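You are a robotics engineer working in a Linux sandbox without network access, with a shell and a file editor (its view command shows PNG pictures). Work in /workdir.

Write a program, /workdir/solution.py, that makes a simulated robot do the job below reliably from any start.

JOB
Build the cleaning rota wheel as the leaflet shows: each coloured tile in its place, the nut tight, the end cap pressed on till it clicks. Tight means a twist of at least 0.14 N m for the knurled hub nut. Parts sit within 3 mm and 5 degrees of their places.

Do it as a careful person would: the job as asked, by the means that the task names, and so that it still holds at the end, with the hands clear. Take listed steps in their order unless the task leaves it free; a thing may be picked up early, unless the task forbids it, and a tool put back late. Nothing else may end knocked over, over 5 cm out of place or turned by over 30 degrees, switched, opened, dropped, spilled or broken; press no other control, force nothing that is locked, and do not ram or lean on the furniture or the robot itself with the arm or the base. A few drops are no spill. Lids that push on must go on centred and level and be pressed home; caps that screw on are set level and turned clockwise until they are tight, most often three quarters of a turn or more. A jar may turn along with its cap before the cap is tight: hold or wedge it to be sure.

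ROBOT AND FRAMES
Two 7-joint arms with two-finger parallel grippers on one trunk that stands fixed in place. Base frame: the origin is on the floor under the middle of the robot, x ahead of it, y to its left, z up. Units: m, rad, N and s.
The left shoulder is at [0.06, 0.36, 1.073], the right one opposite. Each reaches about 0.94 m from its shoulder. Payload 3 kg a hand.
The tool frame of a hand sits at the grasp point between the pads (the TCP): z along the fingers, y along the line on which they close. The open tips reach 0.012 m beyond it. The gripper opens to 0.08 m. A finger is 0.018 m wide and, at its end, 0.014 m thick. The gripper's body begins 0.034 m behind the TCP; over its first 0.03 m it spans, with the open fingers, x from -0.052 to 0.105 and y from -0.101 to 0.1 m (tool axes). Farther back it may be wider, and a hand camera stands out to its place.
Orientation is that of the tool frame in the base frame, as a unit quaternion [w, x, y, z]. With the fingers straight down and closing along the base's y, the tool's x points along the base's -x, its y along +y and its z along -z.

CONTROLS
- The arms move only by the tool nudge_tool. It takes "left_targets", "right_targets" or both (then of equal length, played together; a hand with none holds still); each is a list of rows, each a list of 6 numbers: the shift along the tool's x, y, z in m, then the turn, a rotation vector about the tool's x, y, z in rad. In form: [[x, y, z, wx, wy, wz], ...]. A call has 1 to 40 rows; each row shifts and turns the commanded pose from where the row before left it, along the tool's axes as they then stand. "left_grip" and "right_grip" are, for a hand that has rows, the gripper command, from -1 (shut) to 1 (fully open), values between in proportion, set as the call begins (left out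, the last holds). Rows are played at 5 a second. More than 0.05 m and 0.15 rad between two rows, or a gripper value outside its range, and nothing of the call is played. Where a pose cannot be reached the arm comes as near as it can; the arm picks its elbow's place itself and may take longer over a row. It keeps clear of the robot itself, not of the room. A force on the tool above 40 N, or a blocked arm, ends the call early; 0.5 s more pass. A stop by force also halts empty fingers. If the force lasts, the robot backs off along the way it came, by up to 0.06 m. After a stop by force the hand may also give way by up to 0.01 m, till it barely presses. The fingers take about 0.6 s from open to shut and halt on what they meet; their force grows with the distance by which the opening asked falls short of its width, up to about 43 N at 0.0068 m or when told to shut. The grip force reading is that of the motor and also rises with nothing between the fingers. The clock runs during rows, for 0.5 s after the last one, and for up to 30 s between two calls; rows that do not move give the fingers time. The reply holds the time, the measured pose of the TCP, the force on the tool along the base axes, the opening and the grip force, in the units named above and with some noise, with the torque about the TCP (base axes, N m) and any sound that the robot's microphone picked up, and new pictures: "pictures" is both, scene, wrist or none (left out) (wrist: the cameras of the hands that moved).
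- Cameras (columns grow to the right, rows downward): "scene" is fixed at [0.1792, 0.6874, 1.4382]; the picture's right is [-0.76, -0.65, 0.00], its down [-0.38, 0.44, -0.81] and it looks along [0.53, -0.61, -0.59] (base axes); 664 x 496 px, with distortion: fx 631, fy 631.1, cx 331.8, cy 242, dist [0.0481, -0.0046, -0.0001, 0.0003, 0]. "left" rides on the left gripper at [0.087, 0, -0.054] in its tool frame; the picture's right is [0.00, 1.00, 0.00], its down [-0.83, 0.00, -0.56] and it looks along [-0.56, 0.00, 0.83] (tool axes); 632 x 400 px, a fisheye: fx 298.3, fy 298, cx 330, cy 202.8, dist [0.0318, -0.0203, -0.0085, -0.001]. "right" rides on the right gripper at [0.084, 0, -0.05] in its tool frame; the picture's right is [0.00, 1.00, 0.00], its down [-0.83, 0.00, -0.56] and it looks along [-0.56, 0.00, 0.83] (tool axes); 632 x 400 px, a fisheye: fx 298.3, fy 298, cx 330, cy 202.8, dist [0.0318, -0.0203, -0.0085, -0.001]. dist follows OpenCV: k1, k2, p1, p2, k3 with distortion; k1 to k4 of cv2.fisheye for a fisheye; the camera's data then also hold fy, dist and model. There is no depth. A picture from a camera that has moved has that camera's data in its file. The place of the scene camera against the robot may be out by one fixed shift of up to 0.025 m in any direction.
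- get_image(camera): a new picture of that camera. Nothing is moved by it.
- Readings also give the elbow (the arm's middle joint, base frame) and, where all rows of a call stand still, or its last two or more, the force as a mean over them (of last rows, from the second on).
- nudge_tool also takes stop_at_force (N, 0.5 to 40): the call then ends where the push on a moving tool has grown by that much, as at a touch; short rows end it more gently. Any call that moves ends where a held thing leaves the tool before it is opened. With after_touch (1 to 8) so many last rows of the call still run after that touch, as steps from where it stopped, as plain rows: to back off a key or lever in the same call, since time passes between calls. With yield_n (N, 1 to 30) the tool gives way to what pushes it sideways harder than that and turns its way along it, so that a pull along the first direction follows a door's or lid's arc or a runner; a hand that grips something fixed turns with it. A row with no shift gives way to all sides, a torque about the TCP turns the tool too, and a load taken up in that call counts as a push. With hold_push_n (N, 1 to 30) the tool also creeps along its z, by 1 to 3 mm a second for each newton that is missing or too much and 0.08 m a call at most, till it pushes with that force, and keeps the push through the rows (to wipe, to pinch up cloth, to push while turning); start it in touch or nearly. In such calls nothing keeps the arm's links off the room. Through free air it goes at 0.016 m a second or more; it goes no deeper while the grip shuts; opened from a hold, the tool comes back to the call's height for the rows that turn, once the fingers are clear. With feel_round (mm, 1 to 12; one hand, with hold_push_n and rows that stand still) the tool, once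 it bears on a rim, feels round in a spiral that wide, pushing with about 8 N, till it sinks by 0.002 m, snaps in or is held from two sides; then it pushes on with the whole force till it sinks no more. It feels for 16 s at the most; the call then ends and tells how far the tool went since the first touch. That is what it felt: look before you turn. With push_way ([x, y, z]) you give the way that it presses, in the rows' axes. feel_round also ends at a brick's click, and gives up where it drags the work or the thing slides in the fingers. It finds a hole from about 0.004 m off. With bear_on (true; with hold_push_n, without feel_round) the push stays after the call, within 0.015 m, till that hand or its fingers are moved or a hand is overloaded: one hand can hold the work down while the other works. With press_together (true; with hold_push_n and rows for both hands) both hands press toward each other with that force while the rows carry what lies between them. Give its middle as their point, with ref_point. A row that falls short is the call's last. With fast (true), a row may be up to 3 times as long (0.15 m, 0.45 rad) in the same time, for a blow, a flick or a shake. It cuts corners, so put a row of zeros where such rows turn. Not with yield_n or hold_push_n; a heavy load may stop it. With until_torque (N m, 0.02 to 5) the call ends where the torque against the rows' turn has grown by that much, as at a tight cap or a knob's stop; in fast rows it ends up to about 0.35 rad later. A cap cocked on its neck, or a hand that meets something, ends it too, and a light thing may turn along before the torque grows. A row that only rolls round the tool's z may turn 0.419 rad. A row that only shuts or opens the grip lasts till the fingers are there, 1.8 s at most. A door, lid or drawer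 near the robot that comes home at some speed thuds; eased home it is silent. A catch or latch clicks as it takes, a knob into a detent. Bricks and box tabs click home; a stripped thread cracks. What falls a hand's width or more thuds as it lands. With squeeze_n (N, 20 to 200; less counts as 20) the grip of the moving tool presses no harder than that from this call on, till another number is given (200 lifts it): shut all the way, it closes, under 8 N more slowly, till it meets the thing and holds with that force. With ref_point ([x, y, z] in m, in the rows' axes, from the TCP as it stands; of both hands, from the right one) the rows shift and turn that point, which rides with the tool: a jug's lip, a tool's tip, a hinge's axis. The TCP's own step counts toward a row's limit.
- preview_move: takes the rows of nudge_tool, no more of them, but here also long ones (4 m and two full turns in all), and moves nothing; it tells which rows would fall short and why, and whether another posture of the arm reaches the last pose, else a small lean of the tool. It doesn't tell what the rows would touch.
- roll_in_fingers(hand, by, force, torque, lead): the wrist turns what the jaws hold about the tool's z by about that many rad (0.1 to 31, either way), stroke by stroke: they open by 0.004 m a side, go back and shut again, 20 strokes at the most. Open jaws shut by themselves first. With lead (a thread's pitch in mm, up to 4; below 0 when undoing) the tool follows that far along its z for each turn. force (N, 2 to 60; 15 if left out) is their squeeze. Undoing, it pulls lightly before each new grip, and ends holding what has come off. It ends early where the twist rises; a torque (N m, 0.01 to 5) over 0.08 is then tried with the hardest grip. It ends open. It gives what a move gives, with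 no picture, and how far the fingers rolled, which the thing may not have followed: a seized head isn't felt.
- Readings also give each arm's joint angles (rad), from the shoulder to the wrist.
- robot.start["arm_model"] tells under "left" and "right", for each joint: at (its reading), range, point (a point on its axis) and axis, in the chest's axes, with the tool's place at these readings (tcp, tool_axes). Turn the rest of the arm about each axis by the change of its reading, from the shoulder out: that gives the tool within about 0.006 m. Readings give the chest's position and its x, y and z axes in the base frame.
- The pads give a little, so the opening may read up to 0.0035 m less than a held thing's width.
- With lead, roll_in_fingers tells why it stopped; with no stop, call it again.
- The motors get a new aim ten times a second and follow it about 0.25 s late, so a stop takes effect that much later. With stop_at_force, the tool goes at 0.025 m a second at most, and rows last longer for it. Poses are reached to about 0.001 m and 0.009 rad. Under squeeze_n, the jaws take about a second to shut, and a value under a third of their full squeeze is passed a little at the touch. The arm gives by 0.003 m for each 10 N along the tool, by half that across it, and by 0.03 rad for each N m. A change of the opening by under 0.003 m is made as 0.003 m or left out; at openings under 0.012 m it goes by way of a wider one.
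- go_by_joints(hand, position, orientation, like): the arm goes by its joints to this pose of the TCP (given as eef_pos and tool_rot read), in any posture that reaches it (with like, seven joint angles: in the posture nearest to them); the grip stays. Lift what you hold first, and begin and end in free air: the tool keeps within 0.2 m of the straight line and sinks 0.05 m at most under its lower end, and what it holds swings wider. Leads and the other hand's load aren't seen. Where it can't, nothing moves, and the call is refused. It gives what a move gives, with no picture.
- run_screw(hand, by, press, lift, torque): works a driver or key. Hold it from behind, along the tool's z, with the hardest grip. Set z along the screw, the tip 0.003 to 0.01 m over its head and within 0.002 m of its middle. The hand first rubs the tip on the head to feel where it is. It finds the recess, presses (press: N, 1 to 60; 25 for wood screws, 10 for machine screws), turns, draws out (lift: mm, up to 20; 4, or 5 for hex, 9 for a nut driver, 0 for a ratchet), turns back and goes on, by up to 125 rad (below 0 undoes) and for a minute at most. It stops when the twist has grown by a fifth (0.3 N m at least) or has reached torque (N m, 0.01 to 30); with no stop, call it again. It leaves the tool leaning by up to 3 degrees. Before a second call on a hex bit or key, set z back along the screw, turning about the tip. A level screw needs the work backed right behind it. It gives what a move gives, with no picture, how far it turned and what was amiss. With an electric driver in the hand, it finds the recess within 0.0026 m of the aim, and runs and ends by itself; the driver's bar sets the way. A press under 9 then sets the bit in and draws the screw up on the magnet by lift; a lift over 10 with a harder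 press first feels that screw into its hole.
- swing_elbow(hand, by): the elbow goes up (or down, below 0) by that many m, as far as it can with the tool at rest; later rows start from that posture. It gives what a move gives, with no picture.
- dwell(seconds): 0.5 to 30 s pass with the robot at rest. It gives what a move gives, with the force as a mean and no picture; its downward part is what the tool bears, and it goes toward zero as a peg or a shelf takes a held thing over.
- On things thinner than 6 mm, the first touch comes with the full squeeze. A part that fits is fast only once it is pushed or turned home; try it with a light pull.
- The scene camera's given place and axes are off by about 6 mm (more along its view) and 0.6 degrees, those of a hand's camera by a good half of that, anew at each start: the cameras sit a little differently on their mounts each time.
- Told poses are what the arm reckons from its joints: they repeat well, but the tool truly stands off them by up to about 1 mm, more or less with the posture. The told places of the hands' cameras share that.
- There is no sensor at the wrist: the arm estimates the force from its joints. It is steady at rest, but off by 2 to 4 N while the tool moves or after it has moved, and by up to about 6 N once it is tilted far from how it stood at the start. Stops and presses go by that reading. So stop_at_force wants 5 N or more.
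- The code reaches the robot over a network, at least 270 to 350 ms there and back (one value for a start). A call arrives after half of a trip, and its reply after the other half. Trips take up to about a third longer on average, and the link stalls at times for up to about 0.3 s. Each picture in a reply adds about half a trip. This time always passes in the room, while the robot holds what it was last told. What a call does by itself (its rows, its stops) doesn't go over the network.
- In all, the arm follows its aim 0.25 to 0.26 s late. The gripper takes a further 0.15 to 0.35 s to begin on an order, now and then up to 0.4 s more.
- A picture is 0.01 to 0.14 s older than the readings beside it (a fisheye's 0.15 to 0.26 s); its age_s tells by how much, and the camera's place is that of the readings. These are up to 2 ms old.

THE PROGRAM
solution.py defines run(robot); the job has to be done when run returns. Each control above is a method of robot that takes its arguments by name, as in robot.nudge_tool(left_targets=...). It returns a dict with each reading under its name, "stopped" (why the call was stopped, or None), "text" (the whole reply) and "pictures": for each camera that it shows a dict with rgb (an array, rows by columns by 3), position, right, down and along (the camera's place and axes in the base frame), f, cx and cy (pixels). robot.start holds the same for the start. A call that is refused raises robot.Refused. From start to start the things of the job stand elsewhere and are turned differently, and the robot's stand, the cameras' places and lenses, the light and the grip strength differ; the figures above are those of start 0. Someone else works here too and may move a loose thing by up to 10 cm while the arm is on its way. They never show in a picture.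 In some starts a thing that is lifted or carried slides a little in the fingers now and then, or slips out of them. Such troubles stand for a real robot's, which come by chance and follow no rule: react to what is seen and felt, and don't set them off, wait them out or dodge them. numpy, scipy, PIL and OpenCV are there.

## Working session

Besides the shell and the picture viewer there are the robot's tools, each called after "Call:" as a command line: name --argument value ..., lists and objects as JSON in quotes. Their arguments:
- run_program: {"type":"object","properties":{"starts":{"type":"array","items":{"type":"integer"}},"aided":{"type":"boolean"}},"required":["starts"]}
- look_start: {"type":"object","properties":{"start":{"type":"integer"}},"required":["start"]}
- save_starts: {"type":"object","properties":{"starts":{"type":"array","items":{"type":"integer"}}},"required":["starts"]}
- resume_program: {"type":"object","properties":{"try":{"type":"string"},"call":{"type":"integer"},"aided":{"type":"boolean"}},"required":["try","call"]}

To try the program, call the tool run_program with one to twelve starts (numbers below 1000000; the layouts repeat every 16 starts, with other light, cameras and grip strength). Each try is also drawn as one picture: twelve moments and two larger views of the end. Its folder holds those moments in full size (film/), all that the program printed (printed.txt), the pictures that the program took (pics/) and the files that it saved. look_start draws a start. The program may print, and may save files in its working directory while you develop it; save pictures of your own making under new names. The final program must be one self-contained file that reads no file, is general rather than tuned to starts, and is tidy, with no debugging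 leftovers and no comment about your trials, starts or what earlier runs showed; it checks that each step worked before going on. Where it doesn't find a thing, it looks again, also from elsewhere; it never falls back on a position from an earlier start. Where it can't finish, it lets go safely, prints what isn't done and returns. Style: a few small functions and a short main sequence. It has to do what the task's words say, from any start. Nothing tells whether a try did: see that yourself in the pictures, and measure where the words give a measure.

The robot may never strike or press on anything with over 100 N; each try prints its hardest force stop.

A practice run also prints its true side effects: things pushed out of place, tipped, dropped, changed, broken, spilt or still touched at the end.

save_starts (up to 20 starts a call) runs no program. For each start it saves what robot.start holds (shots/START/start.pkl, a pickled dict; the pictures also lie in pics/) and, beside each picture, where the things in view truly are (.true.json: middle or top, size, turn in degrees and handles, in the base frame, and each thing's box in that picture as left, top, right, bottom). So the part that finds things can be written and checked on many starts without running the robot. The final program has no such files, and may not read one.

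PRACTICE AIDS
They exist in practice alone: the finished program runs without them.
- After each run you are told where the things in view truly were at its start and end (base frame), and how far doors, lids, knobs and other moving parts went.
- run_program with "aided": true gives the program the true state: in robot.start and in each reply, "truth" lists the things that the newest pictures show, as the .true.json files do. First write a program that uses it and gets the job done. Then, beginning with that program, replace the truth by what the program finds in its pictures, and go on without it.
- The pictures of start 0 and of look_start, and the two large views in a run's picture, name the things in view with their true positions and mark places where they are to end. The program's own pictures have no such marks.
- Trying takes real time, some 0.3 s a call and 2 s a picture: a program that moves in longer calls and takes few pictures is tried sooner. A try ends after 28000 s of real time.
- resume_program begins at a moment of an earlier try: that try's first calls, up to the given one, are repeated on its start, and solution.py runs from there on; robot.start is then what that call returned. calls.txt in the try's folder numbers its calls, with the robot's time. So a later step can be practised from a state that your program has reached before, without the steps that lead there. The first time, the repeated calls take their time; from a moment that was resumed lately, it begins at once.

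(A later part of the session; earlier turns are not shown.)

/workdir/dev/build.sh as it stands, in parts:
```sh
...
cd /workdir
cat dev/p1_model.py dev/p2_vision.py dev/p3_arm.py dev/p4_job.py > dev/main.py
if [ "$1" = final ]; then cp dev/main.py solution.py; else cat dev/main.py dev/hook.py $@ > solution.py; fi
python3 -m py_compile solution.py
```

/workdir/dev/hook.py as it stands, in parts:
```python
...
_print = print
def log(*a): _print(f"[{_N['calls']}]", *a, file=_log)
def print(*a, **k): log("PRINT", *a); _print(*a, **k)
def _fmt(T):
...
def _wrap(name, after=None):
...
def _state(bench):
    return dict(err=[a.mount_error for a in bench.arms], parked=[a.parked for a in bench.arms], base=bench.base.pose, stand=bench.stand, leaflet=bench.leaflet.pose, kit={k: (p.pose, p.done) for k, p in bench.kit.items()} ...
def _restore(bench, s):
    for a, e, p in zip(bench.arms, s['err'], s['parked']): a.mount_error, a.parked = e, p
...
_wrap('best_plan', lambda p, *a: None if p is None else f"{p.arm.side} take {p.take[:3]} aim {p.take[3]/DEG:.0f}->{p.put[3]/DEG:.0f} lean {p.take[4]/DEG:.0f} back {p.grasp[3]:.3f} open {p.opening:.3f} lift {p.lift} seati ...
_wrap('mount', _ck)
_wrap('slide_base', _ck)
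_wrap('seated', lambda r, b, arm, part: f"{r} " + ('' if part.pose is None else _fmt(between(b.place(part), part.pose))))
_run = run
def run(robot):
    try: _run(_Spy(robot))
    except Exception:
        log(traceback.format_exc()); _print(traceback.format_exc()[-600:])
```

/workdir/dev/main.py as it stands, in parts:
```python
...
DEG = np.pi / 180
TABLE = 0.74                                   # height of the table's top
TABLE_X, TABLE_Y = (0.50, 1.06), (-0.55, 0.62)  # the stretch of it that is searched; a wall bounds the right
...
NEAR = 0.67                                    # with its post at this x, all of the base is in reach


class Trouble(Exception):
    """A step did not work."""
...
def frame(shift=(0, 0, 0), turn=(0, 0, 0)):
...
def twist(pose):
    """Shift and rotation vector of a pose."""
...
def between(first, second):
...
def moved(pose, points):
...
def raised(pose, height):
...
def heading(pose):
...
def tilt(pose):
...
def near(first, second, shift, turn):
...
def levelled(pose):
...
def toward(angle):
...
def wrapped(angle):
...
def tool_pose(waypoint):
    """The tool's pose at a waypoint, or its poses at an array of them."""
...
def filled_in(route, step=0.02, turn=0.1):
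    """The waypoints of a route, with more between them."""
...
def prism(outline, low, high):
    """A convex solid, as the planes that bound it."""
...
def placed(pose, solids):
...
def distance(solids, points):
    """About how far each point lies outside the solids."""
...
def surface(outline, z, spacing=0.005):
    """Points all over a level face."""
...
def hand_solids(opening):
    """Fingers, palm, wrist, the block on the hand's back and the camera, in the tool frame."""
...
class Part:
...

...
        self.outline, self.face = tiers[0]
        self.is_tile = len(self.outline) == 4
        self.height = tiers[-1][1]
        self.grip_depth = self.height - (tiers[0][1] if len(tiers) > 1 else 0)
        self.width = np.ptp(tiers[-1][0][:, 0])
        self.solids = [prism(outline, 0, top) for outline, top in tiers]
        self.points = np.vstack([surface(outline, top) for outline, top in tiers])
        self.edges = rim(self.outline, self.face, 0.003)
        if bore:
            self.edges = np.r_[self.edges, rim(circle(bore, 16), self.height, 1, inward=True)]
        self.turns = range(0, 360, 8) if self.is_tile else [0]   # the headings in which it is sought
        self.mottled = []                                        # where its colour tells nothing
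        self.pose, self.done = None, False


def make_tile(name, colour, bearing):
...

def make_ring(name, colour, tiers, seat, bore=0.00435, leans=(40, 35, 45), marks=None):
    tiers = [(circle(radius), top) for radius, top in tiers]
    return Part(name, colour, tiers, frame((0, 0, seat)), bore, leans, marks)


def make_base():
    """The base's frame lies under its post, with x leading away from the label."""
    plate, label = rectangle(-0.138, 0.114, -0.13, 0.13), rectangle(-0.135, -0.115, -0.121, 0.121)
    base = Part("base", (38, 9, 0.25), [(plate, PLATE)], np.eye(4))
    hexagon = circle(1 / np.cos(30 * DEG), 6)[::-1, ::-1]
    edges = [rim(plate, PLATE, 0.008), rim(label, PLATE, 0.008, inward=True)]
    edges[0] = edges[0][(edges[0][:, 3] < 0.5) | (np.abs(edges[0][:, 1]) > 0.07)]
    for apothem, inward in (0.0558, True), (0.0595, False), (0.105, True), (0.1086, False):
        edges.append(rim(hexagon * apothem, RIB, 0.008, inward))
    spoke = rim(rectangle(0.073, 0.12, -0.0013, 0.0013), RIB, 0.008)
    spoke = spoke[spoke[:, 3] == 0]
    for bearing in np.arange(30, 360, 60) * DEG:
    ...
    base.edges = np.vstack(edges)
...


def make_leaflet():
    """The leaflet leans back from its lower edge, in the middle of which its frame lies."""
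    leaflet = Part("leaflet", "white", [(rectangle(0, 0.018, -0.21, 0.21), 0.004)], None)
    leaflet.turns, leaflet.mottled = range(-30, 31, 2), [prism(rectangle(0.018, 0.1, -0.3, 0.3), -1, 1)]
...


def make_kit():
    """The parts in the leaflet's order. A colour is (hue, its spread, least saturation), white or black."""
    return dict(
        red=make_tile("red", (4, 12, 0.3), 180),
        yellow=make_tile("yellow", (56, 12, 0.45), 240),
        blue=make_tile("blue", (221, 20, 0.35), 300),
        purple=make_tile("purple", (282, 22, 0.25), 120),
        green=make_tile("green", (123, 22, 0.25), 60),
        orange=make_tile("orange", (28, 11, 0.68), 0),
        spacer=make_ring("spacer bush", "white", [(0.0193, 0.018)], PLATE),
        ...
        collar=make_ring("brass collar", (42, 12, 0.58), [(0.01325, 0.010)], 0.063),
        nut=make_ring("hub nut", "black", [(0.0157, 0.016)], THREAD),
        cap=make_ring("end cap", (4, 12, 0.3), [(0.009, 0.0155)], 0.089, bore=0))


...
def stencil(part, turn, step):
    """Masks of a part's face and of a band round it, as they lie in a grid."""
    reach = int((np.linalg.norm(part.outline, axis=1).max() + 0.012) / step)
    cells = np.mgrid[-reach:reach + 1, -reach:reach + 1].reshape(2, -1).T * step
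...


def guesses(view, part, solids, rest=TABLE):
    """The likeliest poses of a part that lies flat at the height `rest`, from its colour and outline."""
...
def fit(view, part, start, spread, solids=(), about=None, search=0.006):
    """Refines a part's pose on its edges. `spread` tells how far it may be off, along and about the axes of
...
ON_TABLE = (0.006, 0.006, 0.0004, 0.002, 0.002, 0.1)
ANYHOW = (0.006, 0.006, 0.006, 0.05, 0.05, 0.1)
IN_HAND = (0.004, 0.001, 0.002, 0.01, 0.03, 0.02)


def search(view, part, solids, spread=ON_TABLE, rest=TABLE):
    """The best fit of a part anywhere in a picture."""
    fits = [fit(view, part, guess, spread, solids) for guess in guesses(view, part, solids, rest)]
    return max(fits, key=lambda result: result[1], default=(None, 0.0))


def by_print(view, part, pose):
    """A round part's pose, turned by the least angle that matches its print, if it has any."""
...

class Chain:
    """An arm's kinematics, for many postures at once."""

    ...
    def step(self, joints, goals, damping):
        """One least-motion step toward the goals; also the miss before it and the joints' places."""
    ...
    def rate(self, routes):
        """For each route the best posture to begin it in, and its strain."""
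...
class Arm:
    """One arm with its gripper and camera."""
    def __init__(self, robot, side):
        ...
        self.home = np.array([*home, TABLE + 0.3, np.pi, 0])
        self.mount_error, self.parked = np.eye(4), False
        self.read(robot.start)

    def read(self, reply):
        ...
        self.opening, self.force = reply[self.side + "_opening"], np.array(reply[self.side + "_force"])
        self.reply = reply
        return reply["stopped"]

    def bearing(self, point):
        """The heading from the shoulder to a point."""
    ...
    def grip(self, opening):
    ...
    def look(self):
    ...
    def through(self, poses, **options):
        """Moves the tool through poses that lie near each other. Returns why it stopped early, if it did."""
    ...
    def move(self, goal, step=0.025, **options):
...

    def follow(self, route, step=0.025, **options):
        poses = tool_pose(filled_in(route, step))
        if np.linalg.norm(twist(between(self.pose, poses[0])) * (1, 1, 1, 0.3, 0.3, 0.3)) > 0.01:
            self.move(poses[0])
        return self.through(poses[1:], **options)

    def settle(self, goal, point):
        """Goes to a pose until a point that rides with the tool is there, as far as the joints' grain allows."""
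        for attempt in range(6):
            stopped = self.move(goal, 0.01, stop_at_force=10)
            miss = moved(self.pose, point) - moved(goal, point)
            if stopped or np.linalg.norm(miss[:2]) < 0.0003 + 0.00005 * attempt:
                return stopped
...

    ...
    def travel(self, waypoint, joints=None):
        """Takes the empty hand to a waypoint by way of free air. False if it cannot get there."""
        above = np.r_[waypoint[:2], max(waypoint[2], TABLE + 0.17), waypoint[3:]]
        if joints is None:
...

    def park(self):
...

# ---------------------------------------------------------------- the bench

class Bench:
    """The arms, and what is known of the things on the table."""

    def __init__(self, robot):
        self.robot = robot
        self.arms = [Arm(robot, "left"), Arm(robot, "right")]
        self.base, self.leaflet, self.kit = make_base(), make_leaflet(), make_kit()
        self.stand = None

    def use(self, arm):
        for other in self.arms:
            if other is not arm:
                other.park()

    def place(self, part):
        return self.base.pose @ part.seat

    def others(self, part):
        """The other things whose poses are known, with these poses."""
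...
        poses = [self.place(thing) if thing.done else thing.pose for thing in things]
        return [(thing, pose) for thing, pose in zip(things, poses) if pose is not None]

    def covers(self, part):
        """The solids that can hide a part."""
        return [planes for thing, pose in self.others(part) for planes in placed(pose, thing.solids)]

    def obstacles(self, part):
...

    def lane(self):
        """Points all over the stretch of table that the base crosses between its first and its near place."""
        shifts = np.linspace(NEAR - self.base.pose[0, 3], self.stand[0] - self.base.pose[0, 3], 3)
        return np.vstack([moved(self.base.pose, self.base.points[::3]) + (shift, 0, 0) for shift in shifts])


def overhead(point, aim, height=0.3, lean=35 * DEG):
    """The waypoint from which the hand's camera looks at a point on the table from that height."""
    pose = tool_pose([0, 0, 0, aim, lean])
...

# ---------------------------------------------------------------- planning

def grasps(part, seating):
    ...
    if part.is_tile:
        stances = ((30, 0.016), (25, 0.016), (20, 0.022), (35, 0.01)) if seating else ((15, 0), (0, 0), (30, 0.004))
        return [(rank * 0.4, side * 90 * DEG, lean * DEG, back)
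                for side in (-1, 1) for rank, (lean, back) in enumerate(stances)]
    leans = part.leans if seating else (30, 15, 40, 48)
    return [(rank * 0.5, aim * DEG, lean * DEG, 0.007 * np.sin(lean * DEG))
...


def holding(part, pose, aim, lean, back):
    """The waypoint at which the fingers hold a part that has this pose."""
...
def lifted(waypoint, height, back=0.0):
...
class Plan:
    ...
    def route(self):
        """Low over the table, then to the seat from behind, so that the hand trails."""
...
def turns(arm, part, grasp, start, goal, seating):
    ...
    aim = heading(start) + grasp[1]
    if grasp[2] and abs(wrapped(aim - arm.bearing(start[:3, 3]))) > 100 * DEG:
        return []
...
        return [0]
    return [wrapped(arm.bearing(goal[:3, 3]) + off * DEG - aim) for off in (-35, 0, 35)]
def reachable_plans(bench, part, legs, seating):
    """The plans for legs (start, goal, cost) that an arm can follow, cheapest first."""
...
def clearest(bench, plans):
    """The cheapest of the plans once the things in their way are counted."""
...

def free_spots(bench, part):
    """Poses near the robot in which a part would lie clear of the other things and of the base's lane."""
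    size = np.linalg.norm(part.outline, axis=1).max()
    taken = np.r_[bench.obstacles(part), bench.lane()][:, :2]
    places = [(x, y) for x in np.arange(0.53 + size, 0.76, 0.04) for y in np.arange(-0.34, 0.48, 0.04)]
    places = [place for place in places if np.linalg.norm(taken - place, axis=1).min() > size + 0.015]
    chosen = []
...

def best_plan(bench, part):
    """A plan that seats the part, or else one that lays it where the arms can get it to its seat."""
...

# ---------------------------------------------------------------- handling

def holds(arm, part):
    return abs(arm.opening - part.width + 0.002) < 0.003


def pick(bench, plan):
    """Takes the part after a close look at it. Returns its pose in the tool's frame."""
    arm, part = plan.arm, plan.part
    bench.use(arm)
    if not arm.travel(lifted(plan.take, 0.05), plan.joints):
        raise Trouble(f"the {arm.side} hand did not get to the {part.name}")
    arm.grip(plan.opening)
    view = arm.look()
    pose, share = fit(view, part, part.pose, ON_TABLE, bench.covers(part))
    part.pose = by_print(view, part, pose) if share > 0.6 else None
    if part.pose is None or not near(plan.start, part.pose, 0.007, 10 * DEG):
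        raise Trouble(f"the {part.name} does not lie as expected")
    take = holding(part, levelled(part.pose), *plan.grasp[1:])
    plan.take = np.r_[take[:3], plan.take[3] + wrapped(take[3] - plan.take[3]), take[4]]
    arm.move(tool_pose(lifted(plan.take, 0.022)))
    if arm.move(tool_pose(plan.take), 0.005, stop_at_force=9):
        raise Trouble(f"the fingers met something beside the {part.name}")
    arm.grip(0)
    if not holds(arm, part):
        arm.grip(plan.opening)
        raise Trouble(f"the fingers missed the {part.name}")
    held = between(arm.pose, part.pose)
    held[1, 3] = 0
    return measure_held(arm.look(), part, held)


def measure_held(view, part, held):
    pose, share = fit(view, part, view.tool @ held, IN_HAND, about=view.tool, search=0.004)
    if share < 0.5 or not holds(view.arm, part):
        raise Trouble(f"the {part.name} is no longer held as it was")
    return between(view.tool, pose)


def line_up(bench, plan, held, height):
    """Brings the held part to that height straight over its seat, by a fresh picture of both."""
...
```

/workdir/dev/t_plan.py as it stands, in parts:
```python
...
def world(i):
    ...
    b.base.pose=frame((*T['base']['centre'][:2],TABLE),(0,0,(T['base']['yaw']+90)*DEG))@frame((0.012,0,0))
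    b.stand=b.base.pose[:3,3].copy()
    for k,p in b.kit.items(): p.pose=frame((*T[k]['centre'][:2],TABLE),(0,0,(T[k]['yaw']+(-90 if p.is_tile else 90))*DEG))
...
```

```bash
cd /workdir; grep -h -o "heard: [a-z ]*" runs/0*/log.txt | sort | uniq -c; python3 - <<'E'
s=open('dev/p1_model.py').read()
s=s.replace('''PLATE, RIB, THREAD, POST = 0.014, 0.0198, 0.073, 0.101  # heights on the rota base
NEAR = 0.67                                    # with its post at this x, all of the base is in reach
''','''PLATE, RIB, POST = 0.014, 0.0198, 0.101        # heights on the rota base
NUT_LOOSE, NUT_TIGHT, PITCH = 0.081, 0.0735, 1.25   # the nut's height where the thread takes it and when tight; mm a turn
TORQUE = 0.3                                   # N m: twice what counts as tight
NEAR = np.array([0.67, 0.05])                  # with its post here, all of the base is in reach
''').replace("[(0.0157, 0.016)], THREAD)","[(0.0159, 0.016)], NUT_LOOSE)").replace("0.0155)], 0.089","0.0155)], 0.093")
s=s.replace('''    def __init__(self, name, colour, tiers, seat, bore=0.0, leans=(), marks=None):
        self.name, self.colour, self.seat, self.leans, self.marks = name, colour, seat, leans, marks''','''    def __init__(self, name, colour, tiers, seat=None, bore=0.0, marks=None):
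        self.name, self.colour, self.seat, self.marks = name, colour, seat, marks''').replace("leans=(40, 35, 45), ","").replace("bore, leans, marks)","bore, marks)").replace("0.004)], None)","0.004)])").replace("[(plate, PLATE)], np.eye(4))","[(plate, PLATE)])")
s=s.replace('''        self.width = np.ptp(tiers[-1][0][:, 0])
''','''        self.width, self.radius = np.ptp(tiers[-1][0][:, 0]), np.linalg.norm(self.outline, axis=1).max()
''')
s=s.replace('''        red=make_tile("red", (4, 12, 0.3), 180),
        yellow=make_tile("yellow", (56, 12, 0.45), 240),
        blue=make_tile("blue", (221, 20, 0.35), 300),
''','''        blue=make_tile("blue", (221, 20, 0.35), 300),
        yellow=make_tile("yellow", (56, 12, 0.45), 240),
        red=make_tile("red", (4, 12, 0.3), 180),
''')
open('dev/p1_model.py','w').write(s)

s=open('dev/p2_vision.py').read()
s=s.replace("np.linalg.norm(part.outline, axis=1).max()","part.radius")
s=s.replace('''IN_HAND = (0.004, 0.001, 0.002, 0.01, 0.03, 0.02)
''','''ON_POST = (0.0005, 0.0005, 0.006, 0.01, 0.01, 0.1)
IN_HAND = (0.003, 0.001, 0.002, 0.01, 0.03, 0.02)
''')
s=s.replace('''    fits = [fit(view, part, guess, spread, solids) for guess in guesses(view, part, solids, rest)]
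    return max(fits, key=lambda result: result[1], default=(None, 0.0))
''','''    best = None, 0.0
    for guess in guesses(view, part, solids, rest):
        best = max(best, fit(view, part, guess, spread, solids), key=lambda result: result[1])
        if best[1] > 0.9:
            break
    return best
''')
open('dev/p2_vision.py','w').write(s)

s=open('dev/p3_arm.py').read()
s=s.replace('''        self.mount_error, self.parked = np.eye(4), False
''','''        self.mount_error, self.parked, self.heard = np.eye(4), False, ""
''').replace('''        self.reply = reply
''','''        self.reply, self.heard = reply, self.heard + str(reply.get("heard") or "")
''').replace("TABLE + 0.17","FREE_AIR").replace('''class Chain:''','''FREE_AIR = TABLE + 0.19   # the fingertips clear everything on the table from here up


class Chain:''')
s=s.replace('''    def follow(self, route, step=0.025, **options):
        poses = tool_pose(filled_in(route, step))
        if np.linalg.norm(twist(between(self.pose, poses[0])) * (1, 1, 1, 0.3, 0.3, 0.3)) > 0.01:
            self.move(poses[0])
        return self.through(poses[1:], **options)
''','''    def follow(self, route):
        poses = tool_pose(filled_in(route, 0.025))
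        if not near(self.pose, poses[0], 0.01, 0.03):
            self.move(poses[0], 0.01)
        return self.through(poses[1:])
''').replace('''        for attempt in range(6):
            stopped = self.move(goal, 0.01, stop_at_force=10)
            miss = moved(self.pose, point) - moved(goal, point)
            if stopped or np.linalg.norm(miss[:2]) < 0.0003 + 0.00005 * attempt:''','''        for attempt in range(5):
            stopped = self.move(goal, 0.01, stop_at_force=10)
            miss = moved(self.pose, point) - moved(goal, point)
            if stopped or np.linalg.norm(miss[:2]) < 0.0004 + 0.0001 * attempt:''')
open('dev/p3_arm.py','w').write(s)

s=open('dev/p4_job.py').read()
a=s.index('# ---------------------------------------------------------------- planning')
b=s.index('# ---------------------------------------------------------------- handling')
plan=s[a:b]
plan=plan.replace("if seating else ((15, 0), (0, 0), (30, 0.004))","if seating else \\\n            ((15, 0), (0, 0), (30, 0.004), (15, 0.022), (0, -0.022))").replace("leans = part.leans if seating","leans = (40, 35, 45) if seating")
plan=plan.replace("    size = np.linalg.norm(part.outline, axis=1).max()\n","").replace("0.53 + size","0.53 + part.radius").replace("> size + 0.015","> part.radius + 0.015").replace("[bench.obstacles(part), bench.lane()]","[bench.obstacles(part), bench.lane(NEAR), bench.lane(bench.stand), *keep_clear]").replace("def free_spots(bench, part):","def free_spots(bench, part, keep_clear=()):")
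plan=plan.replace('''    if grasp[2] and abs(wrapped(aim - arm.bearing(start[:3, 3]))) > 100 * DEG:
        return []
    if part.marks or not grasp[2]:
''','''    if abs(wrapped(aim - arm.bearing(start[:3, 3]))) > 100 * DEG:
        return []
    if part.marks:
''')
plan=plan.replace('''def best_plan(bench, part):''','''def plan_aside(bench, part, keep_clear=()):
    """A plan that lays a part out of the way."""
    legs = [(levelled(part.pose), spot, 0) for spot in free_spots(bench, part, keep_clear)]
    return clearest(bench, reachable_plans(bench, part, legs if part.is_tile else legs[:4], False))


def best_plan(bench, part):''')
head='''# ---------------------------------------------------------------- the bench

class Bench:
    """The arms, and what is known of the things on the table."""

    def __init__(self, robot):
        self.arms = [Arm(robot, "left"), Arm(robot, "right")]
        self.base, self.leaflet, self.kit = make_base(), make_leaflet(), make_kit()
        self.stand = NEAR   # where the base's post stood at first
        self.tight = self.clicked = False

    def use(self, arm):
        for other in self.arms:
            if other is not arm:
                other.park()
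        return arm

    def place(self, part):
        return self.base.pose @ part.seat

    def loose(self):
        return [part for part in self.kit.values() if not part.done]

    def others(self, part):
        """The other things whose poses are known, with these poses."""
        things = [thing for thing in (self.base, self.leaflet, *self.kit.values()) if thing is not part]
        poses = [self.place(thing) if thing.done else thing.pose for thing in things]
        return [(thing, pose) for thing, pose in zip(things, poses) if pose is not None]

    def covers(self, part):
        """The solids that can hide a part."""
        return [planes for thing, pose in self.others(part) for planes in placed(pose, thing.solids)]

    def obstacles(self, part):
        return np.vstack([moved(pose, thing.points) for thing, pose in self.others(part)])

    def support(self, part, pose):
        """The height of the highest thing that a part with this pose can rest on."""
        points = self.obstacles(part)
        under = (distance(placed(levelled(pose), [prism(part.outline, -1, 0.012)]), points) < 0)
        under &= np.linalg.norm(points[:, :2] - self.base.pose[:2, 3], axis=1) > 0.005
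        return points[under, 2].max(initial=TABLE)

    def lane(self, goal):
        """Points all over the stretch of table that the base crosses when its post goes to a goal."""
        plate = moved(self.base.pose, surface(self.base.outline, 0, 0.01))
        return np.vstack([plate + np.r_[goal - self.base.pose[:2, 3], 0] * share for share in (0, 0.5, 1)])


def overhead(point, aim, height=0.3, lean=35 * DEG):
    """The waypoint from which the hand's camera looks at a point on the table from that height."""
    pose = tool_pose([0, 0, 0, aim, lean])
    sight = pose[:3, :3] @ (-0.56, 0, 0.83)
    return np.r_[(point[0], point[1], TABLE) + sight * height / sight[2] - pose[:3, :3] @ (0.086, 0, -0.052), aim, lean]


def sight_base(bench, arm):
    """Pictures of the base from several sides, each with the base's pose in the camera's frame."""
    base, sightings = bench.base, []
    for x, y in (0.56, 0.05), (0.6, 0.15), (0.6, -0.05), (0.52, 0.05):
        if arm.travel(np.array([x, y, TABLE + 0.27, np.pi, 0])):
            found, share = search(arm.look(), base, [], ANYHOW)
            if share > 0.55:
                break
    else:
        raise Trouble("the rota base was not found")
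    inward, across = arm.bearing(found[:3, 3]), -90 * DEG * np.sign(arm.shoulder[1])
    for aim, lean, back in (np.pi, 0, 0), (across, 0, 0.04), (across, 30, 0.02), (inward, 40, 0), (-across, 0, 0.06):
        if arm.travel(overhead(found[:3, 3] - back * toward(inward), aim, 0.23, lean * DEG)):
            view = arm.look()
            pose, share = fit(view, base, found, ANYHOW, search=0.012)
            if share < 0.55:
                pose, share = search(view, base, [], ANYHOW)
            if share > 0.55:
                sightings.append((view, between(view.camera, pose)))
    return sightings


def calibrate(bench, arm):
    """Finds how the camera truly sits on the hand: in the way that makes all sightings of the base agree."""
    def misses(values):
        error, stand = frame(values[:3], values[3:6]), frame(values[6:9], (0, 0, values[9]))
        rows = [twist(between(stand, view.told @ error @ seen)) / np.repeat((0.0005, 0.002), 3)
                for view, seen in sightings]
        return np.r_[np.ravel(rows), values[:6] / np.repeat((0.006, 0.01), 3), (values[8] - TABLE) / 0.0004]

    for _ in range(3):
        sightings = sight_base(bench, bench.use(arm))
        if len(sightings) >= 3:
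            last = sightings[-1][0].told @ sightings[-1][1]
            result = least_squares(misses, np.r_[np.zeros(6), last[:2, 3], TABLE, heading(last)], x_scale=1e-3)
            if np.abs(result.fun).max() < 5:
                arm.mount_error = frame(result.x[:3], result.x[3:6])
                bench.base.pose = frame(result.x[6:9], (0, 0, result.x[9]))
                return
    raise Trouble(f"the {arm.side} camera could not be calibrated")


def measure_base(bench, view, solids=()):
    """Updates the base's pose from a picture; False if the base is not where it was."""
    pose, share = fit(view, bench.base, bench.base.pose, (0.002, 0.002, 0.001, 0.002, 0.002, 0.02),
                      [*bench.covers(bench.base), *solids], search=0.004)
    if share > 0.6:
        bench.base.pose = pose
    return share > 0.6


def find_base(bench, view):
    """Updates the base's pose from a picture, wherever it stands; False if it is not seen."""
    if measure_base(bench, view):
        return True
    known, bench.base.pose = bench.base.pose, None
    for bench.base.pose in guesses(view, bench.base, []):
        bench.base.pose = fit(view, bench.base, bench.base.pose, ON_TABLE, bench.covers(bench.base), search=0.012)[0]
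        if measure_base(bench, view):
            return True
    bench.base.pose = known
    return False


def find(bench, view, part, heights):
    """The pose of a part that lies at about one of these heights over the table, or None."""
    for height in heights:
        pose, share = search(view, part, bench.covers(part), ANYHOW if height else ON_TABLE, TABLE + height)
        if share > 0.7 and (not height or abs(pose[2, 3] - bench.support(part, pose)) < 0.01):
            return by_print(view, part, pose)
    return None


def survey(bench):
    """Looks over the table, from one place after another, until the base and the loose parts are found."""
    base_found, views = False, []
    for part in bench.loose():
        part.pose = None
    for x, y in (0.75, 0.04), (0.75, -0.2), (0.75, 0.28), (0.62, -0.3), (0.62, 0.38), (0.82, -0.25), (0.85, 0.35):
        arm = bench.use(bench.arms[y < 0])
        if not arm.travel(overhead((x, y), 0, 0.36)):
            continue
        views.append(arm.look())
        if len(views) == 1 or bench.leaflet.pose is None:
            bench.leaflet.pose = next(guesses(views[-1], bench.leaflet, []), bench.leaflet.pose)
        base_found = base_found or find_base(bench, views[-1])
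        for part in bench.loose():
            if part.pose is None:
                part.pose = find(bench, views[-1], part, [0])
        for part in bench.loose():
            if part.pose is None and len(views) > 1:
                for view in views[:2] if len(views) == 2 else views[-1:]:
                    if part.pose is None:
                        part.pose = find(bench, view, part, [0.02, part.seat[2, 3], 0.035, 0.05])
        if base_found and all(part.pose is not None for part in bench.loose()):
            return


'''
tail='''# ---------------------------------------------------------------- handling

def holds(arm, part):
    return abs(arm.opening - part.width + 0.0015) < 0.003


def look_closely(bench, plan):
    """Takes the open hand to above a part and looks at it. False if it lies otherwise than planned."""
    arm, part = bench.use(plan.arm), plan.part
    if not arm.travel(lifted(plan.take, 0.05), plan.joints):
        raise Trouble(f"the {arm.side} hand did not get to the {part.name}")
    arm.grip(plan.opening)
    view = arm.look()
    pose, share = fit(view, part, part.pose, ON_TABLE if part.pose[2, 3] < TABLE + 0.004 else ANYHOW, bench.covers(part))
    if share < 0.6:
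        raise Trouble(f"the {part.name} is not where it was")
    part.pose = by_print(view, part, pose)
    return near(plan.start, levelled(part.pose), 0.007, 10 * DEG)


def pick(plan):
    """Grips the part. Returns its pose in the tool's frame."""
    arm, part = plan.arm, plan.part
    take = holding(part, levelled(part.pose), *plan.grasp[1:])
    plan.take = np.r_[take[:3], plan.take[3] + wrapped(take[3] - plan.take[3]), take[4]]
    arm.move(tool_pose(lifted(plan.take, 0.022)))
    if arm.move(tool_pose(plan.take), 0.005, stop_at_force=9):
        raise Trouble(f"the fingers met something beside the {part.name}")
    arm.grip(0)
    if not holds(arm, part):
        raise Trouble(f"the fingers missed the {part.name}")
    held = between(arm.pose, part.pose)
    held[1, 3] = 0
    return held


def measure_held(view, part, held):
    """The pose of a held part in the tool's frame, as a picture shows it: it may have slid."""
    if not holds(view.arm, part):
        raise Trouble(f"the {part.name} slipped out of the fingers")
    for scale in 1, 2.5:
        pose, share = fit(view, part, view.tool @ held, np.multiply(IN_HAND, scale), about=view.tool, search=0.004 * scale)
        if share > 0.55 and near(view.tool @ held, pose, 0.008, 8 * DEG):
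            return between(view.tool, pose)
    raise Trouble(f"the {part.name} slid in the fingers")


def line_up(bench, plan, held):
    """The tool's pose that seats the held part, by a fresh picture of part and base, and the part's place in it."""
    arm, part = plan.arm, plan.part
    view = arm.look()
    held = measure_held(view, part, held)
    if not measure_base(bench, view, placed(view.tool @ held, part.solids)):
        raise Trouble("the base is not where it was")
    seat = bench.place(part)
    turn = heading(seat if part.is_tile or part.marks else view.tool @ held)
    return frame(seat[:3, 3], (0, 0, turn)) @ np.linalg.inv(held), held[:3, 3]


def insert(bench, plan, held):
    """Lowers a tile into its pocket or a ring onto the post; where it catches, tries again a little to one side."""
    arm, part = plan.arm, plan.part
    entry = (RIB if part.is_tile else POST) - part.seat[2, 3]
    for attempt in range(9):
        goal, middle = line_up(bench, plan, held)
        goal = frame(0.0006 * np.sqrt(attempt) * toward(2.4 * attempt)) @ goal
        if not arm.settle(raised(goal, entry + 0.003), middle):
            arm.move(raised(goal, entry - 0.006), 0.002, stop_at_force=6)
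            if arm.pose[2, 3] < goal[2, 3] + entry - 0.0035:
                return goal
        arm.move(raised(arm.pose, 0.008))
    raise Trouble(f"the {part.name} did not go into its place")


def lower_ring(bench, plan, goal):
    """Guides a ring down the post as far as the hand has room."""
    points = bench.obstacles(plan.part)
    points = points[np.linalg.norm(points[:, :2] - bench.base.pose[:2, 3], axis=1) > 0.005]
    solids = hand_solids(plan.part.width + 0.009)
    for height in np.arange(0.0005, plan.arm.pose[2, 3] - goal[2, 3], 0.001):
        if distance(solids, moved(np.linalg.inv(raised(goal, height)), points)).min() > 0.001:
            plan.arm.move(raised(goal, height), 0.004, stop_at_force=8)
            return


def let_go(arm, part):
    arm.grip(max(part.width + 0.009, arm.opening))
    arm.move(raised(arm.pose, 0.045))


def put_back(plan):
    """Returns what the hand still holds to where it was taken, by the way it came."""
    arm, way = plan.arm, filled_in(plan.route())
    if holds(arm, plan.part):
        reached = np.linalg.norm(way[:, :3] - arm.pose[:3, 3], axis=1).argmin()
        if reached > 1:
            arm.follow(way[reached:0:-1])
        arm.move(tool_pose(plan.take), 0.004, stop_at_force=6)
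    let_go(arm, plan.part)


def carry(bench, plan):
    """Carries out a plan. Afterwards the part's pose is known again."""
    arm, part = plan.arm, plan.part
    if not look_closely(bench, plan):
        return
    try:
        held = pick(plan)
        if arm.follow(plan.route()):
            raise Trouble(f"the {part.name} met something on its way")
        if plan.seating:
            goal = insert(bench, plan, held)
            if not part.is_tile:
                lower_ring(bench, plan, goal)
        elif holds(arm, part):
            arm.move(plan.goal @ np.linalg.inv(held), 0.005, stop_at_force=7)
    except Trouble:
        put_back(plan)
        raise
    let_go(arm, part)
    view = arm.look()
    if plan.seating:
        part.done = True
        measure_base(bench, view)
        part.done = False
    expected = bench.place(part) if plan.seating else plan.goal
    pose, share = fit(view, part, expected, ANYHOW if plan.seating else ON_TABLE, bench.covers(part))
    if share < 0.55:
        raise Trouble(f"the {part.name} is not where it was put")
    part.pose = pose


def in_place(bench, part):
    off = between(bench.place(part), part.pose)
    if part.is_tile:
        return near(np.eye(4), off, 0.0023, 3.5 * DEG)
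    return np.linalg.norm(off[:2, 3]) < 0.0025 and abs(off[2, 3]) < 0.004 and tilt(off) < 5 * DEG


def over_post(bench, height, leans=(0,)):
    """Takes the hand that gets there best to above the post and measures the base anew.
    Returns that arm and its waypoint at that height on the post's axis."""
    post, options = bench.base.pose[:3, 3], []
    for arm in bench.arms:
        ends = [np.r_[post[:2], TABLE + height, arm.bearing(post) + aim * DEG, lean * DEG]
                for lean in leans for aim in ((-15, 15) if lean else (135, 180, 225))]
        joints, strains = arm.chain.rate([[lifted(end, 0.09), end] for end in ends])
        options += [(strain + 3 * end[4] + arm.parked, arm, end, posture) for strain, end, posture in zip(strains, ends, joints)]
    cost, arm, end, posture = min(options, key=lambda option: option[0])
    if np.isinf(cost) or not bench.use(arm).travel(lifted(end, 0.03), posture):
        raise Trouble("the post is out of reach")
    arm.grip(0.046)
    if not measure_base(bench, arm.look()):
        raise Trouble("the base is not where it was")
    return arm, np.r_[bench.base.pose[:2, 3], end[2:]]


def slide_base(bench, goal):
    """Clears the way and slides the base over the table by the top of its post."""
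    for part in bench.loose():
        while part.pose is not None and in_lane(bench, part, goal):
            plan = plan_aside(bench, part)
            if plan is None:
                raise Trouble(f"the {part.name} lies in the base's way")
            carry(bench, plan)
    arm, grasp = over_post(bench, POST + 0.004, (0, 35))
    if not arm.move(tool_pose(grasp), 0.005, stop_at_force=9):
        arm.grip(0)
        if arm.opening > 0.004:
            arm.move(tool_pose(np.r_[goal, grasp[2:]]), 0.005, stop_at_force=20)
            bench.base.pose[:2, 3] = arm.pose[:2, 3]
    arm.grip(0.03)
    arm.move(raised(arm.pose, 0.03))
    if not measure_base(bench, arm.look()) or np.linalg.norm(bench.base.pose[:2, 3] - goal) > 0.015:
        raise Trouble("the base did not slide as it should")


def in_lane(bench, part, goal):
    gap = distance(placed(part.pose, [prism(part.outline, -1, 1)]), bench.lane(goal)).min()
    return gap < 0.005 and part.pose[2, 3] < TABLE + 0.004


def make_way(bench, part):
    """Lays the nearest neighbour that can be gripped aside."""
    around = [other for other in bench.loose() if other is not part and other.pose is not None]
    gaps = [distance(placed(other.pose, other.solids), moved(part.pose, part.points)).min() for other in around]
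    for gap, other in sorted(zip(gaps, around), key=lambda pair: pair[0]):
        plan = plan_aside(bench, other, [moved(part.pose, part.points * 1.6)]) if gap < 0.04 else None
        if plan:
            return carry(bench, plan)
    raise Trouble(f"no hand can get the {part.name} to its place")


# ---------------------------------------------------------------- the job

def persist(bench, step, *arguments):
    """Repeats a step until it reports success; after trouble, everything is looked at anew."""
    troubles = 0
    for _ in range(16):
        try:
            if step(bench, *arguments):
                return
        except Trouble as trouble:
            troubles += 1
            if troubles > 5:
                raise
            print(f"{trouble}; looking again")
            survey(bench)
    raise Trouble("the work makes no headway")


def mount(bench, part):
    """One move toward having the part in its place; True when it is there."""
    if part.pose is None:
        raise Trouble(f"the {part.name} is not to be seen")
    if not in_place(bench, part):
        plan = best_plan(bench, part)
        if (plan is None or plan.cost > 6) and np.linalg.norm(bench.base.pose[:2, 3] - NEAR) > 0.02:
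            slide_base(bench, NEAR)
        elif plan is None:
            make_way(bench, part)
        else:
            carry(bench, plan)
    part.done = in_place(bench, part)
    return part.done


def tighten(bench):
    """Runs the nut down the thread; True when the twist has reached the torque with the nut on the collar."""
    nut = bench.kit["nut"]
    arm, grasp = over_post(bench, nut.seat[2, 3] + 0.0145)
    if arm.move(tool_pose(grasp), 0.005, stop_at_force=9):
        raise Trouble("the fingers met something beside the nut")
    arm.settle(tool_pose(grasp), np.zeros(3))
    stalled = False
    while not stalled and arm.pose[2, 3] > TABLE + NUT_TIGHT + 0.011:
        stopped = arm.read(arm.robot.roll_in_fingers(hand=arm.side, by=15, force=15, lead=PITCH, torque=TORQUE))
        stalled = "torque" in str(stopped) and arm.reply["fingers rolled"] < 1.5
        if stopped and "torque" not in stopped:
            break
    let_go(arm, nut)
    pose, share = fit(arm.look(), nut, bench.base.pose @ frame((0, 0, NUT_TIGHT + 0.002)), ON_POST)
    height = between(bench.base.pose, pose)[2, 3] if share > 0.45 else NUT_LOOSE
    nut.seat = frame((0, 0, np.clip(height, NUT_TIGHT, NUT_LOOSE)))
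    bench.tight = stalled and height < NUT_TIGHT + 0.003
    return bench.tight


def return_base(bench):
    """Slides the base back to where it stood, as far as the hands still reach its post."""
    goal = np.minimum(bench.stand, (0.755, 1))
    if np.linalg.norm(bench.base.pose[:2, 3] - goal) > 0.02:
        slide_base(bench, goal)
    return True


def press_cap(bench):
    """Presses on the cap with the shut fingertips; True when its click has been heard."""
    cap = bench.kit["cap"]
    arm, touch = over_post(bench, cap.seat[2, 3] + cap.height + 0.0135)
    arm.grip(0)
    arm.settle(tool_pose(lifted(touch, 0.012)), np.zeros(3))
    for force in 15, 28:
        if force == 15 or not bench.clicked:
            arm.move(tool_pose(lifted(touch, -0.025)), 0.003, stop_at_force=force)
            arm.move(tool_pose(lifted(touch, 0.012)), 0.005)
        bench.clicked = any(word in each.heard for each in bench.arms for word in ("snap", "click"))
    arm.move(tool_pose(lifted(touch, 0.03)))
    return bench.clicked


def assemble(bench):
    for arm in bench.arms[::-1]:
        calibrate(bench, arm)
    survey(bench)
    bench.stand = bench.base.pose[:2, 3].copy()
    *parts, cap = bench.kit.values()
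    for part in parts:
        persist(bench, mount, part)
    persist(bench, tighten)
    persist(bench, return_base)
    for arm in bench.arms:
        arm.heard = ""
    persist(bench, mount, cap)
    persist(bench, press_cap)


def run(robot):
    bench = Bench(robot)
    try:
        assemble(bench)
    except (Trouble, robot.Refused) as trouble:
        undone = [f"{part.name} not in place" for part in bench.loose()]
        undone += ["nut not tight"] * (not bench.tight) + ["cap not clicked on"] * (not bench.clicked)
        print(f"Stopped because {trouble}. Not done: {', '.join(undone)}.")
    for arm in bench.arms:
        arm.park()
'''
open('dev/p4_job.py','w').write(head+plan+tail)

s=open('dev/hook.py').read()
s=s.replace("_wrap('mount', _ck)","_wrap('mount', _ck)\nfor _n in 'tighten', 'press_cap', 'plan_aside', 'make_way', 'put_back', 'insert': _wrap(_n, lambda r, *a: str(r if isinstance(r, bool) else type(r)))").replace("""_wrap('seated', lambda r, b, arm, part: f"{r} " + ('' if part.pose is None else _fmt(between(b.place(part), part.pose))))""","""_in_place = in_place
def in_place(b, part):
    r = _in_place(b, part); off = between(b.place(part), part.pose)
    if np.linalg.norm(off[:2, 3]) < 0.03: log('in_place', part.name, r, _fmt(off))
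    return r""")
s=s.replace("""    except Exception:
        log(traceback.format_exc()); _print(traceback.format_exc()[-600:])""","""    except Exception:
        log(traceback.format_exc()); _print(traceback.format_exc()[-600:])
    log('END cpu', time.process_time())""")
s=s.replace("for k, p in bench.kit.items()})\n","for k, p in bench.kit.items()}, nut=bench.kit['nut'].seat)\n",1)
open('dev/hook.py','w').write(s)
s=open('dev/t_plan.py').read()
s=s.replace("b.stand=b.base.pose[:3,3].copy()","b.stand=b.base.pose[:2,3].copy()")
open('dev/t_plan.py','w').write(s)
E
dev/build.sh; grep -n "nut=" dev/hook.py | cut -c1-80; python3 -m pyflakes dev/main.py 2>&1 | head; OMP_NUM_THREADS=1 python3 dev/t_plan.py 14
```

```text
      1 heard: snap
51:    return dict(err=[a.mount_error for a in bench.arms], parked=[a.parked for
python3.13: No module named pyflakes
14:  | blue: r -94>32 l30 o16 h40 c1.0 | yellow: l 76>180 l15 o16 h40 c3.0 @[0.75 0.42] l 0>-28 l25 o16 h40 c0.5 | red: l -86>-88 l30 o16 h40 c0.2
   purple: r -64>-180 l15 o16 h40 c2.8 @[ 0.67 -0.18] r 0>32 l30 o16 h40 c0.4 | green: l 107>-28 l25 o16 h40 c1.3 | orange: r -90>-210 l0 o11 h40 c7.3 @[ 0.59 -0.18] r 150>92 l30 o16 h40 c0.3
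   spacer: r 54>70 l40 o16 h40 c0.7 | wheel: l -59>-58 l40 o16 h40 c0.7 | disc: r 74>77 l40 o16 h40 c0.4
   collar: l -13>-61 l40 o16 h40 c1.5 | nut: r 69>70 l40 o16 h40 c0.5 | cap: r 71>69 l40 o16 h40 c0.4 8s
```

Call:
run_program --starts '[1,2,5]' --aided true

```text
start 1: the program ran to its end; ended at 1523 s after 693 calls; force stops 0; side effects: none; picture: runs/014_start1/film.png
truly, at the start (base frame, m): rota base middle [0.689, 0.061, 0.79], turned -96.0 degrees; red chore tile middle [0.764, 0.313, 0.748], turned -93.0 degrees; yellow chore tile middle [0.587, 0.285, 0.748], turned -92.0 degrees; blue chore tile middle [0.687, -0.173, 0.748], turned -102.0 degrees; orange chore tile middle [0.772, -0.168, 0.748], turned -75.0 degrees; green chore tile middle [0.696, 0.31, 0.748], turned -89.0 degrees; purple chore tile middle [0.582, -0.167, 0.748], turned -71.0 degrees; spacer bush middle [0.845, -0.134, 0.749], turned -98.0 degrees; room number wheel middle [0.902, 0.369, 0.749], turned -72.0 degrees; week disc middle [0.823, -0.286, 0.746], turned -108.0 degrees; brass collar middle [0.866, 0.107, 0.745], turned -105.0 degrees; knurled hub nut middle [0.733, -0.29, 0.748], turned -117.0 degrees; end cap middle [0.618, -0.334, 0.748], turned -109.0 degrees
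truly, at the end (base frame, m): rota base middle [0.684, 0.063, 0.79], turned -99.0 degrees; red chore tile middle [0.615, 0.074, 0.762], turned -99.0 degrees; yellow chore tile middle [0.644, -0.002, 0.762], turned -39.0 degrees; blue chore tile middle [0.725, -0.016, 0.762], turned 21.0 degrees; orange chore tile middle [0.778, 0.048, 0.762], turned 81.0 degrees; green chore tile middle [0.748, 0.125, 0.762], turned 141.0 degrees; purple chore tile middle [0.667, 0.138, 0.762], turned -159.0 degrees; room number wheel middle [0.697, 0.061, 0.781], turned -99.0 degrees; week disc middle [0.697, 0.061, 0.797], turned -97.0 degrees; brass collar middle [0.697, 0.061, 0.808], turned -155.0 degrees; knurled hub nut middle [0.696, 0.061, 0.822], turned -127.0 degrees; end cap middle [0.642, 0.177, 0.762], turned -139.0 degrees
the yellow tile is not where it was; looking again
the yellow tile met something on its way; looking again
the end cap slid in the fingers; looking again
the end cap slid in the fingers; looking again
the end cap did not go into its place; looking again
the end cap did not go into its place; looking again
the end cap did not go into its place; looking again
Stopped because the end cap did not go into its place. Not done: end cap not in place, cap not clicked on.

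start 2: the program ran to its end; ended at 986 s after 328 calls; force stops 0; side effects: none; picture: runs/014_start2/film.png
truly, at the start (base frame, m): rota base middle [0.684, 0.045, 0.79], turned -96.0 degrees; red chore tile middle [0.759, 0.298, 0.748], turned -80.0 degrees; yellow chore tile middle [0.573, 0.277, 0.748], turned -112.0 degrees; blue chore tile middle [0.696, -0.185, 0.748], turned -91.0 degrees; orange chore tile middle [0.767, -0.191, 0.748], turned -86.0 degrees; green chore tile middle [0.681, 0.3, 0.748], turned -84.0 degrees; purple chore tile middle [0.623, -0.192, 0.748], turned -83.0 degrees; spacer bush middle [0.88, -0.112, 0.749], turned -112.0 degrees; room number wheel middle [0.89, 0.368, 0.749], turned -105.0 degrees; week disc middle [0.849, -0.277, 0.746], turned -97.0 degrees; brass collar middle [0.832, 0.23, 0.745], turned -86.0 degrees; knurled hub nut middle [0.857, -0.183, 0.748], turned -98.0 degrees; end cap middle [0.555, -0.198, 0.748], turned -104.0 degrees
truly, at the end (base frame, m): rota base middle [0.684, 0.045, 0.79], turned -96.0 degrees; red chore tile middle [0.613, 0.051, 0.762], turned -96.0 degrees; yellow chore tile middle [0.647, -0.023, 0.762], turned -36.0 degrees; blue chore tile middle [0.729, -0.031, 0.762], turned 24.0 degrees; orange chore tile middle [0.777, 0.036, 0.762], turned 85.0 degrees; green chore tile middle [0.744, 0.11, 0.762], turned 144.0 degrees; purple chore tile middle [0.662, 0.119, 0.762], turned -156.0 degrees; spacer bush middle [0.696, 0.045, 0.822], turned -94.0 degrees; room number wheel middle [0.89, 0.368, 0.749], turned -105.0 degrees; week disc middle [0.849, -0.277, 0.746], turned -97.0 degrees; brass collar middle [0.832, 0.23, 0.745], turned -86.0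 degrees; knurled hub nut middle [0.857, -0.183, 0.748], turned -98.0 degrees; end cap middle [0.555, -0.198, 0.748], turned -104.0 degrees
the yellow tile met something on its way; looking again
the spacer bush is not where it was put; looking again
the spacer bush is not to be seen; looking again
the spacer bush is not to be seen; looking again
the spacer bush is not to be seen; looking again
the spacer bush is not to be seen; looking again
Stopped because the spacer bush is not to be seen. Not done: spacer bush not in place, room number wheel not in place, week disc not in place, brass collar not in place, hub nut not in place, end cap not in place, nut not tight, cap not clicked on.

start 5: the program ran to its end; ended at 1024 s after 386 calls; force stops 0; side effects: none; picture: runs/014_start5/film.png
truly, at the start (base frame, m): rota base middle [0.751, 0.044, 0.79], turned -86.0 degrees; red chore tile middle [0.758, 0.261, 0.748], turned -94.0 degrees; yellow chore tile middle [0.581, 0.291, 0.748], turned -72.0 degrees; blue chore tile middle [0.69, -0.178, 0.748], turned -88.0 degrees; orange chore tile middle [0.762, -0.184, 0.748], turned -96.0 degrees; green chore tile middle [0.679, 0.31, 0.748], turned -86.0 degrees; purple chore tile middle [0.573, -0.105, 0.748], turned -90.0 degrees; spacer bush middle [0.85, -0.173, 0.749], turned -58.0 degrees; room number wheel middle [0.899, 0.372, 0.749], turned -83.0 degrees; week disc middle [0.833, -0.291, 0.746], turned -86.0 degrees; brass collar middle [0.904, 0.221, 0.745], turned -107.0 degrees; knurled hub nut middle [0.74, -0.288, 0.748], turned -58.0 degrees; end cap middle [0.609, -0.29, 0.748], turned -108.0 degrees
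truly, at the end (base frame, m): rota base middle [0.743, 0.044, 0.79], turned -84.0 degrees; red chore tile middle [0.673, 0.037, 0.762], turned -84.0 degrees; yellow chore tile middle [0.721, -0.03, 0.762], turned -24.0 degrees; blue chore tile middle [0.802, -0.022, 0.762], turned 36.0 degrees; orange chore tile middle [0.837, 0.054, 0.762], turned 96.0 degrees; green chore tile middle [0.788, 0.121, 0.762], turned 156.0 degrees; purple chore tile middle [0.706, 0.112, 0.762], turned -144.0 degrees; room number wheel middle [0.755, 0.045, 0.781], turned -84.0 degrees; week disc middle [0.754, 0.046, 0.797], turned -81.0 degrees; brass collar middle [0.755, 0.046, 0.808], turned -171.0 degrees; knurled hub nut middle [0.755, 0.045, 0.822], turned -67.0 degrees; end cap middle [0.755, 0.045, 0.841], turned -124.0 degrees
the purple tile met something on its way; looking again
the purple tile is not where it was; looking again
the green tile met something on its way; looking again
```

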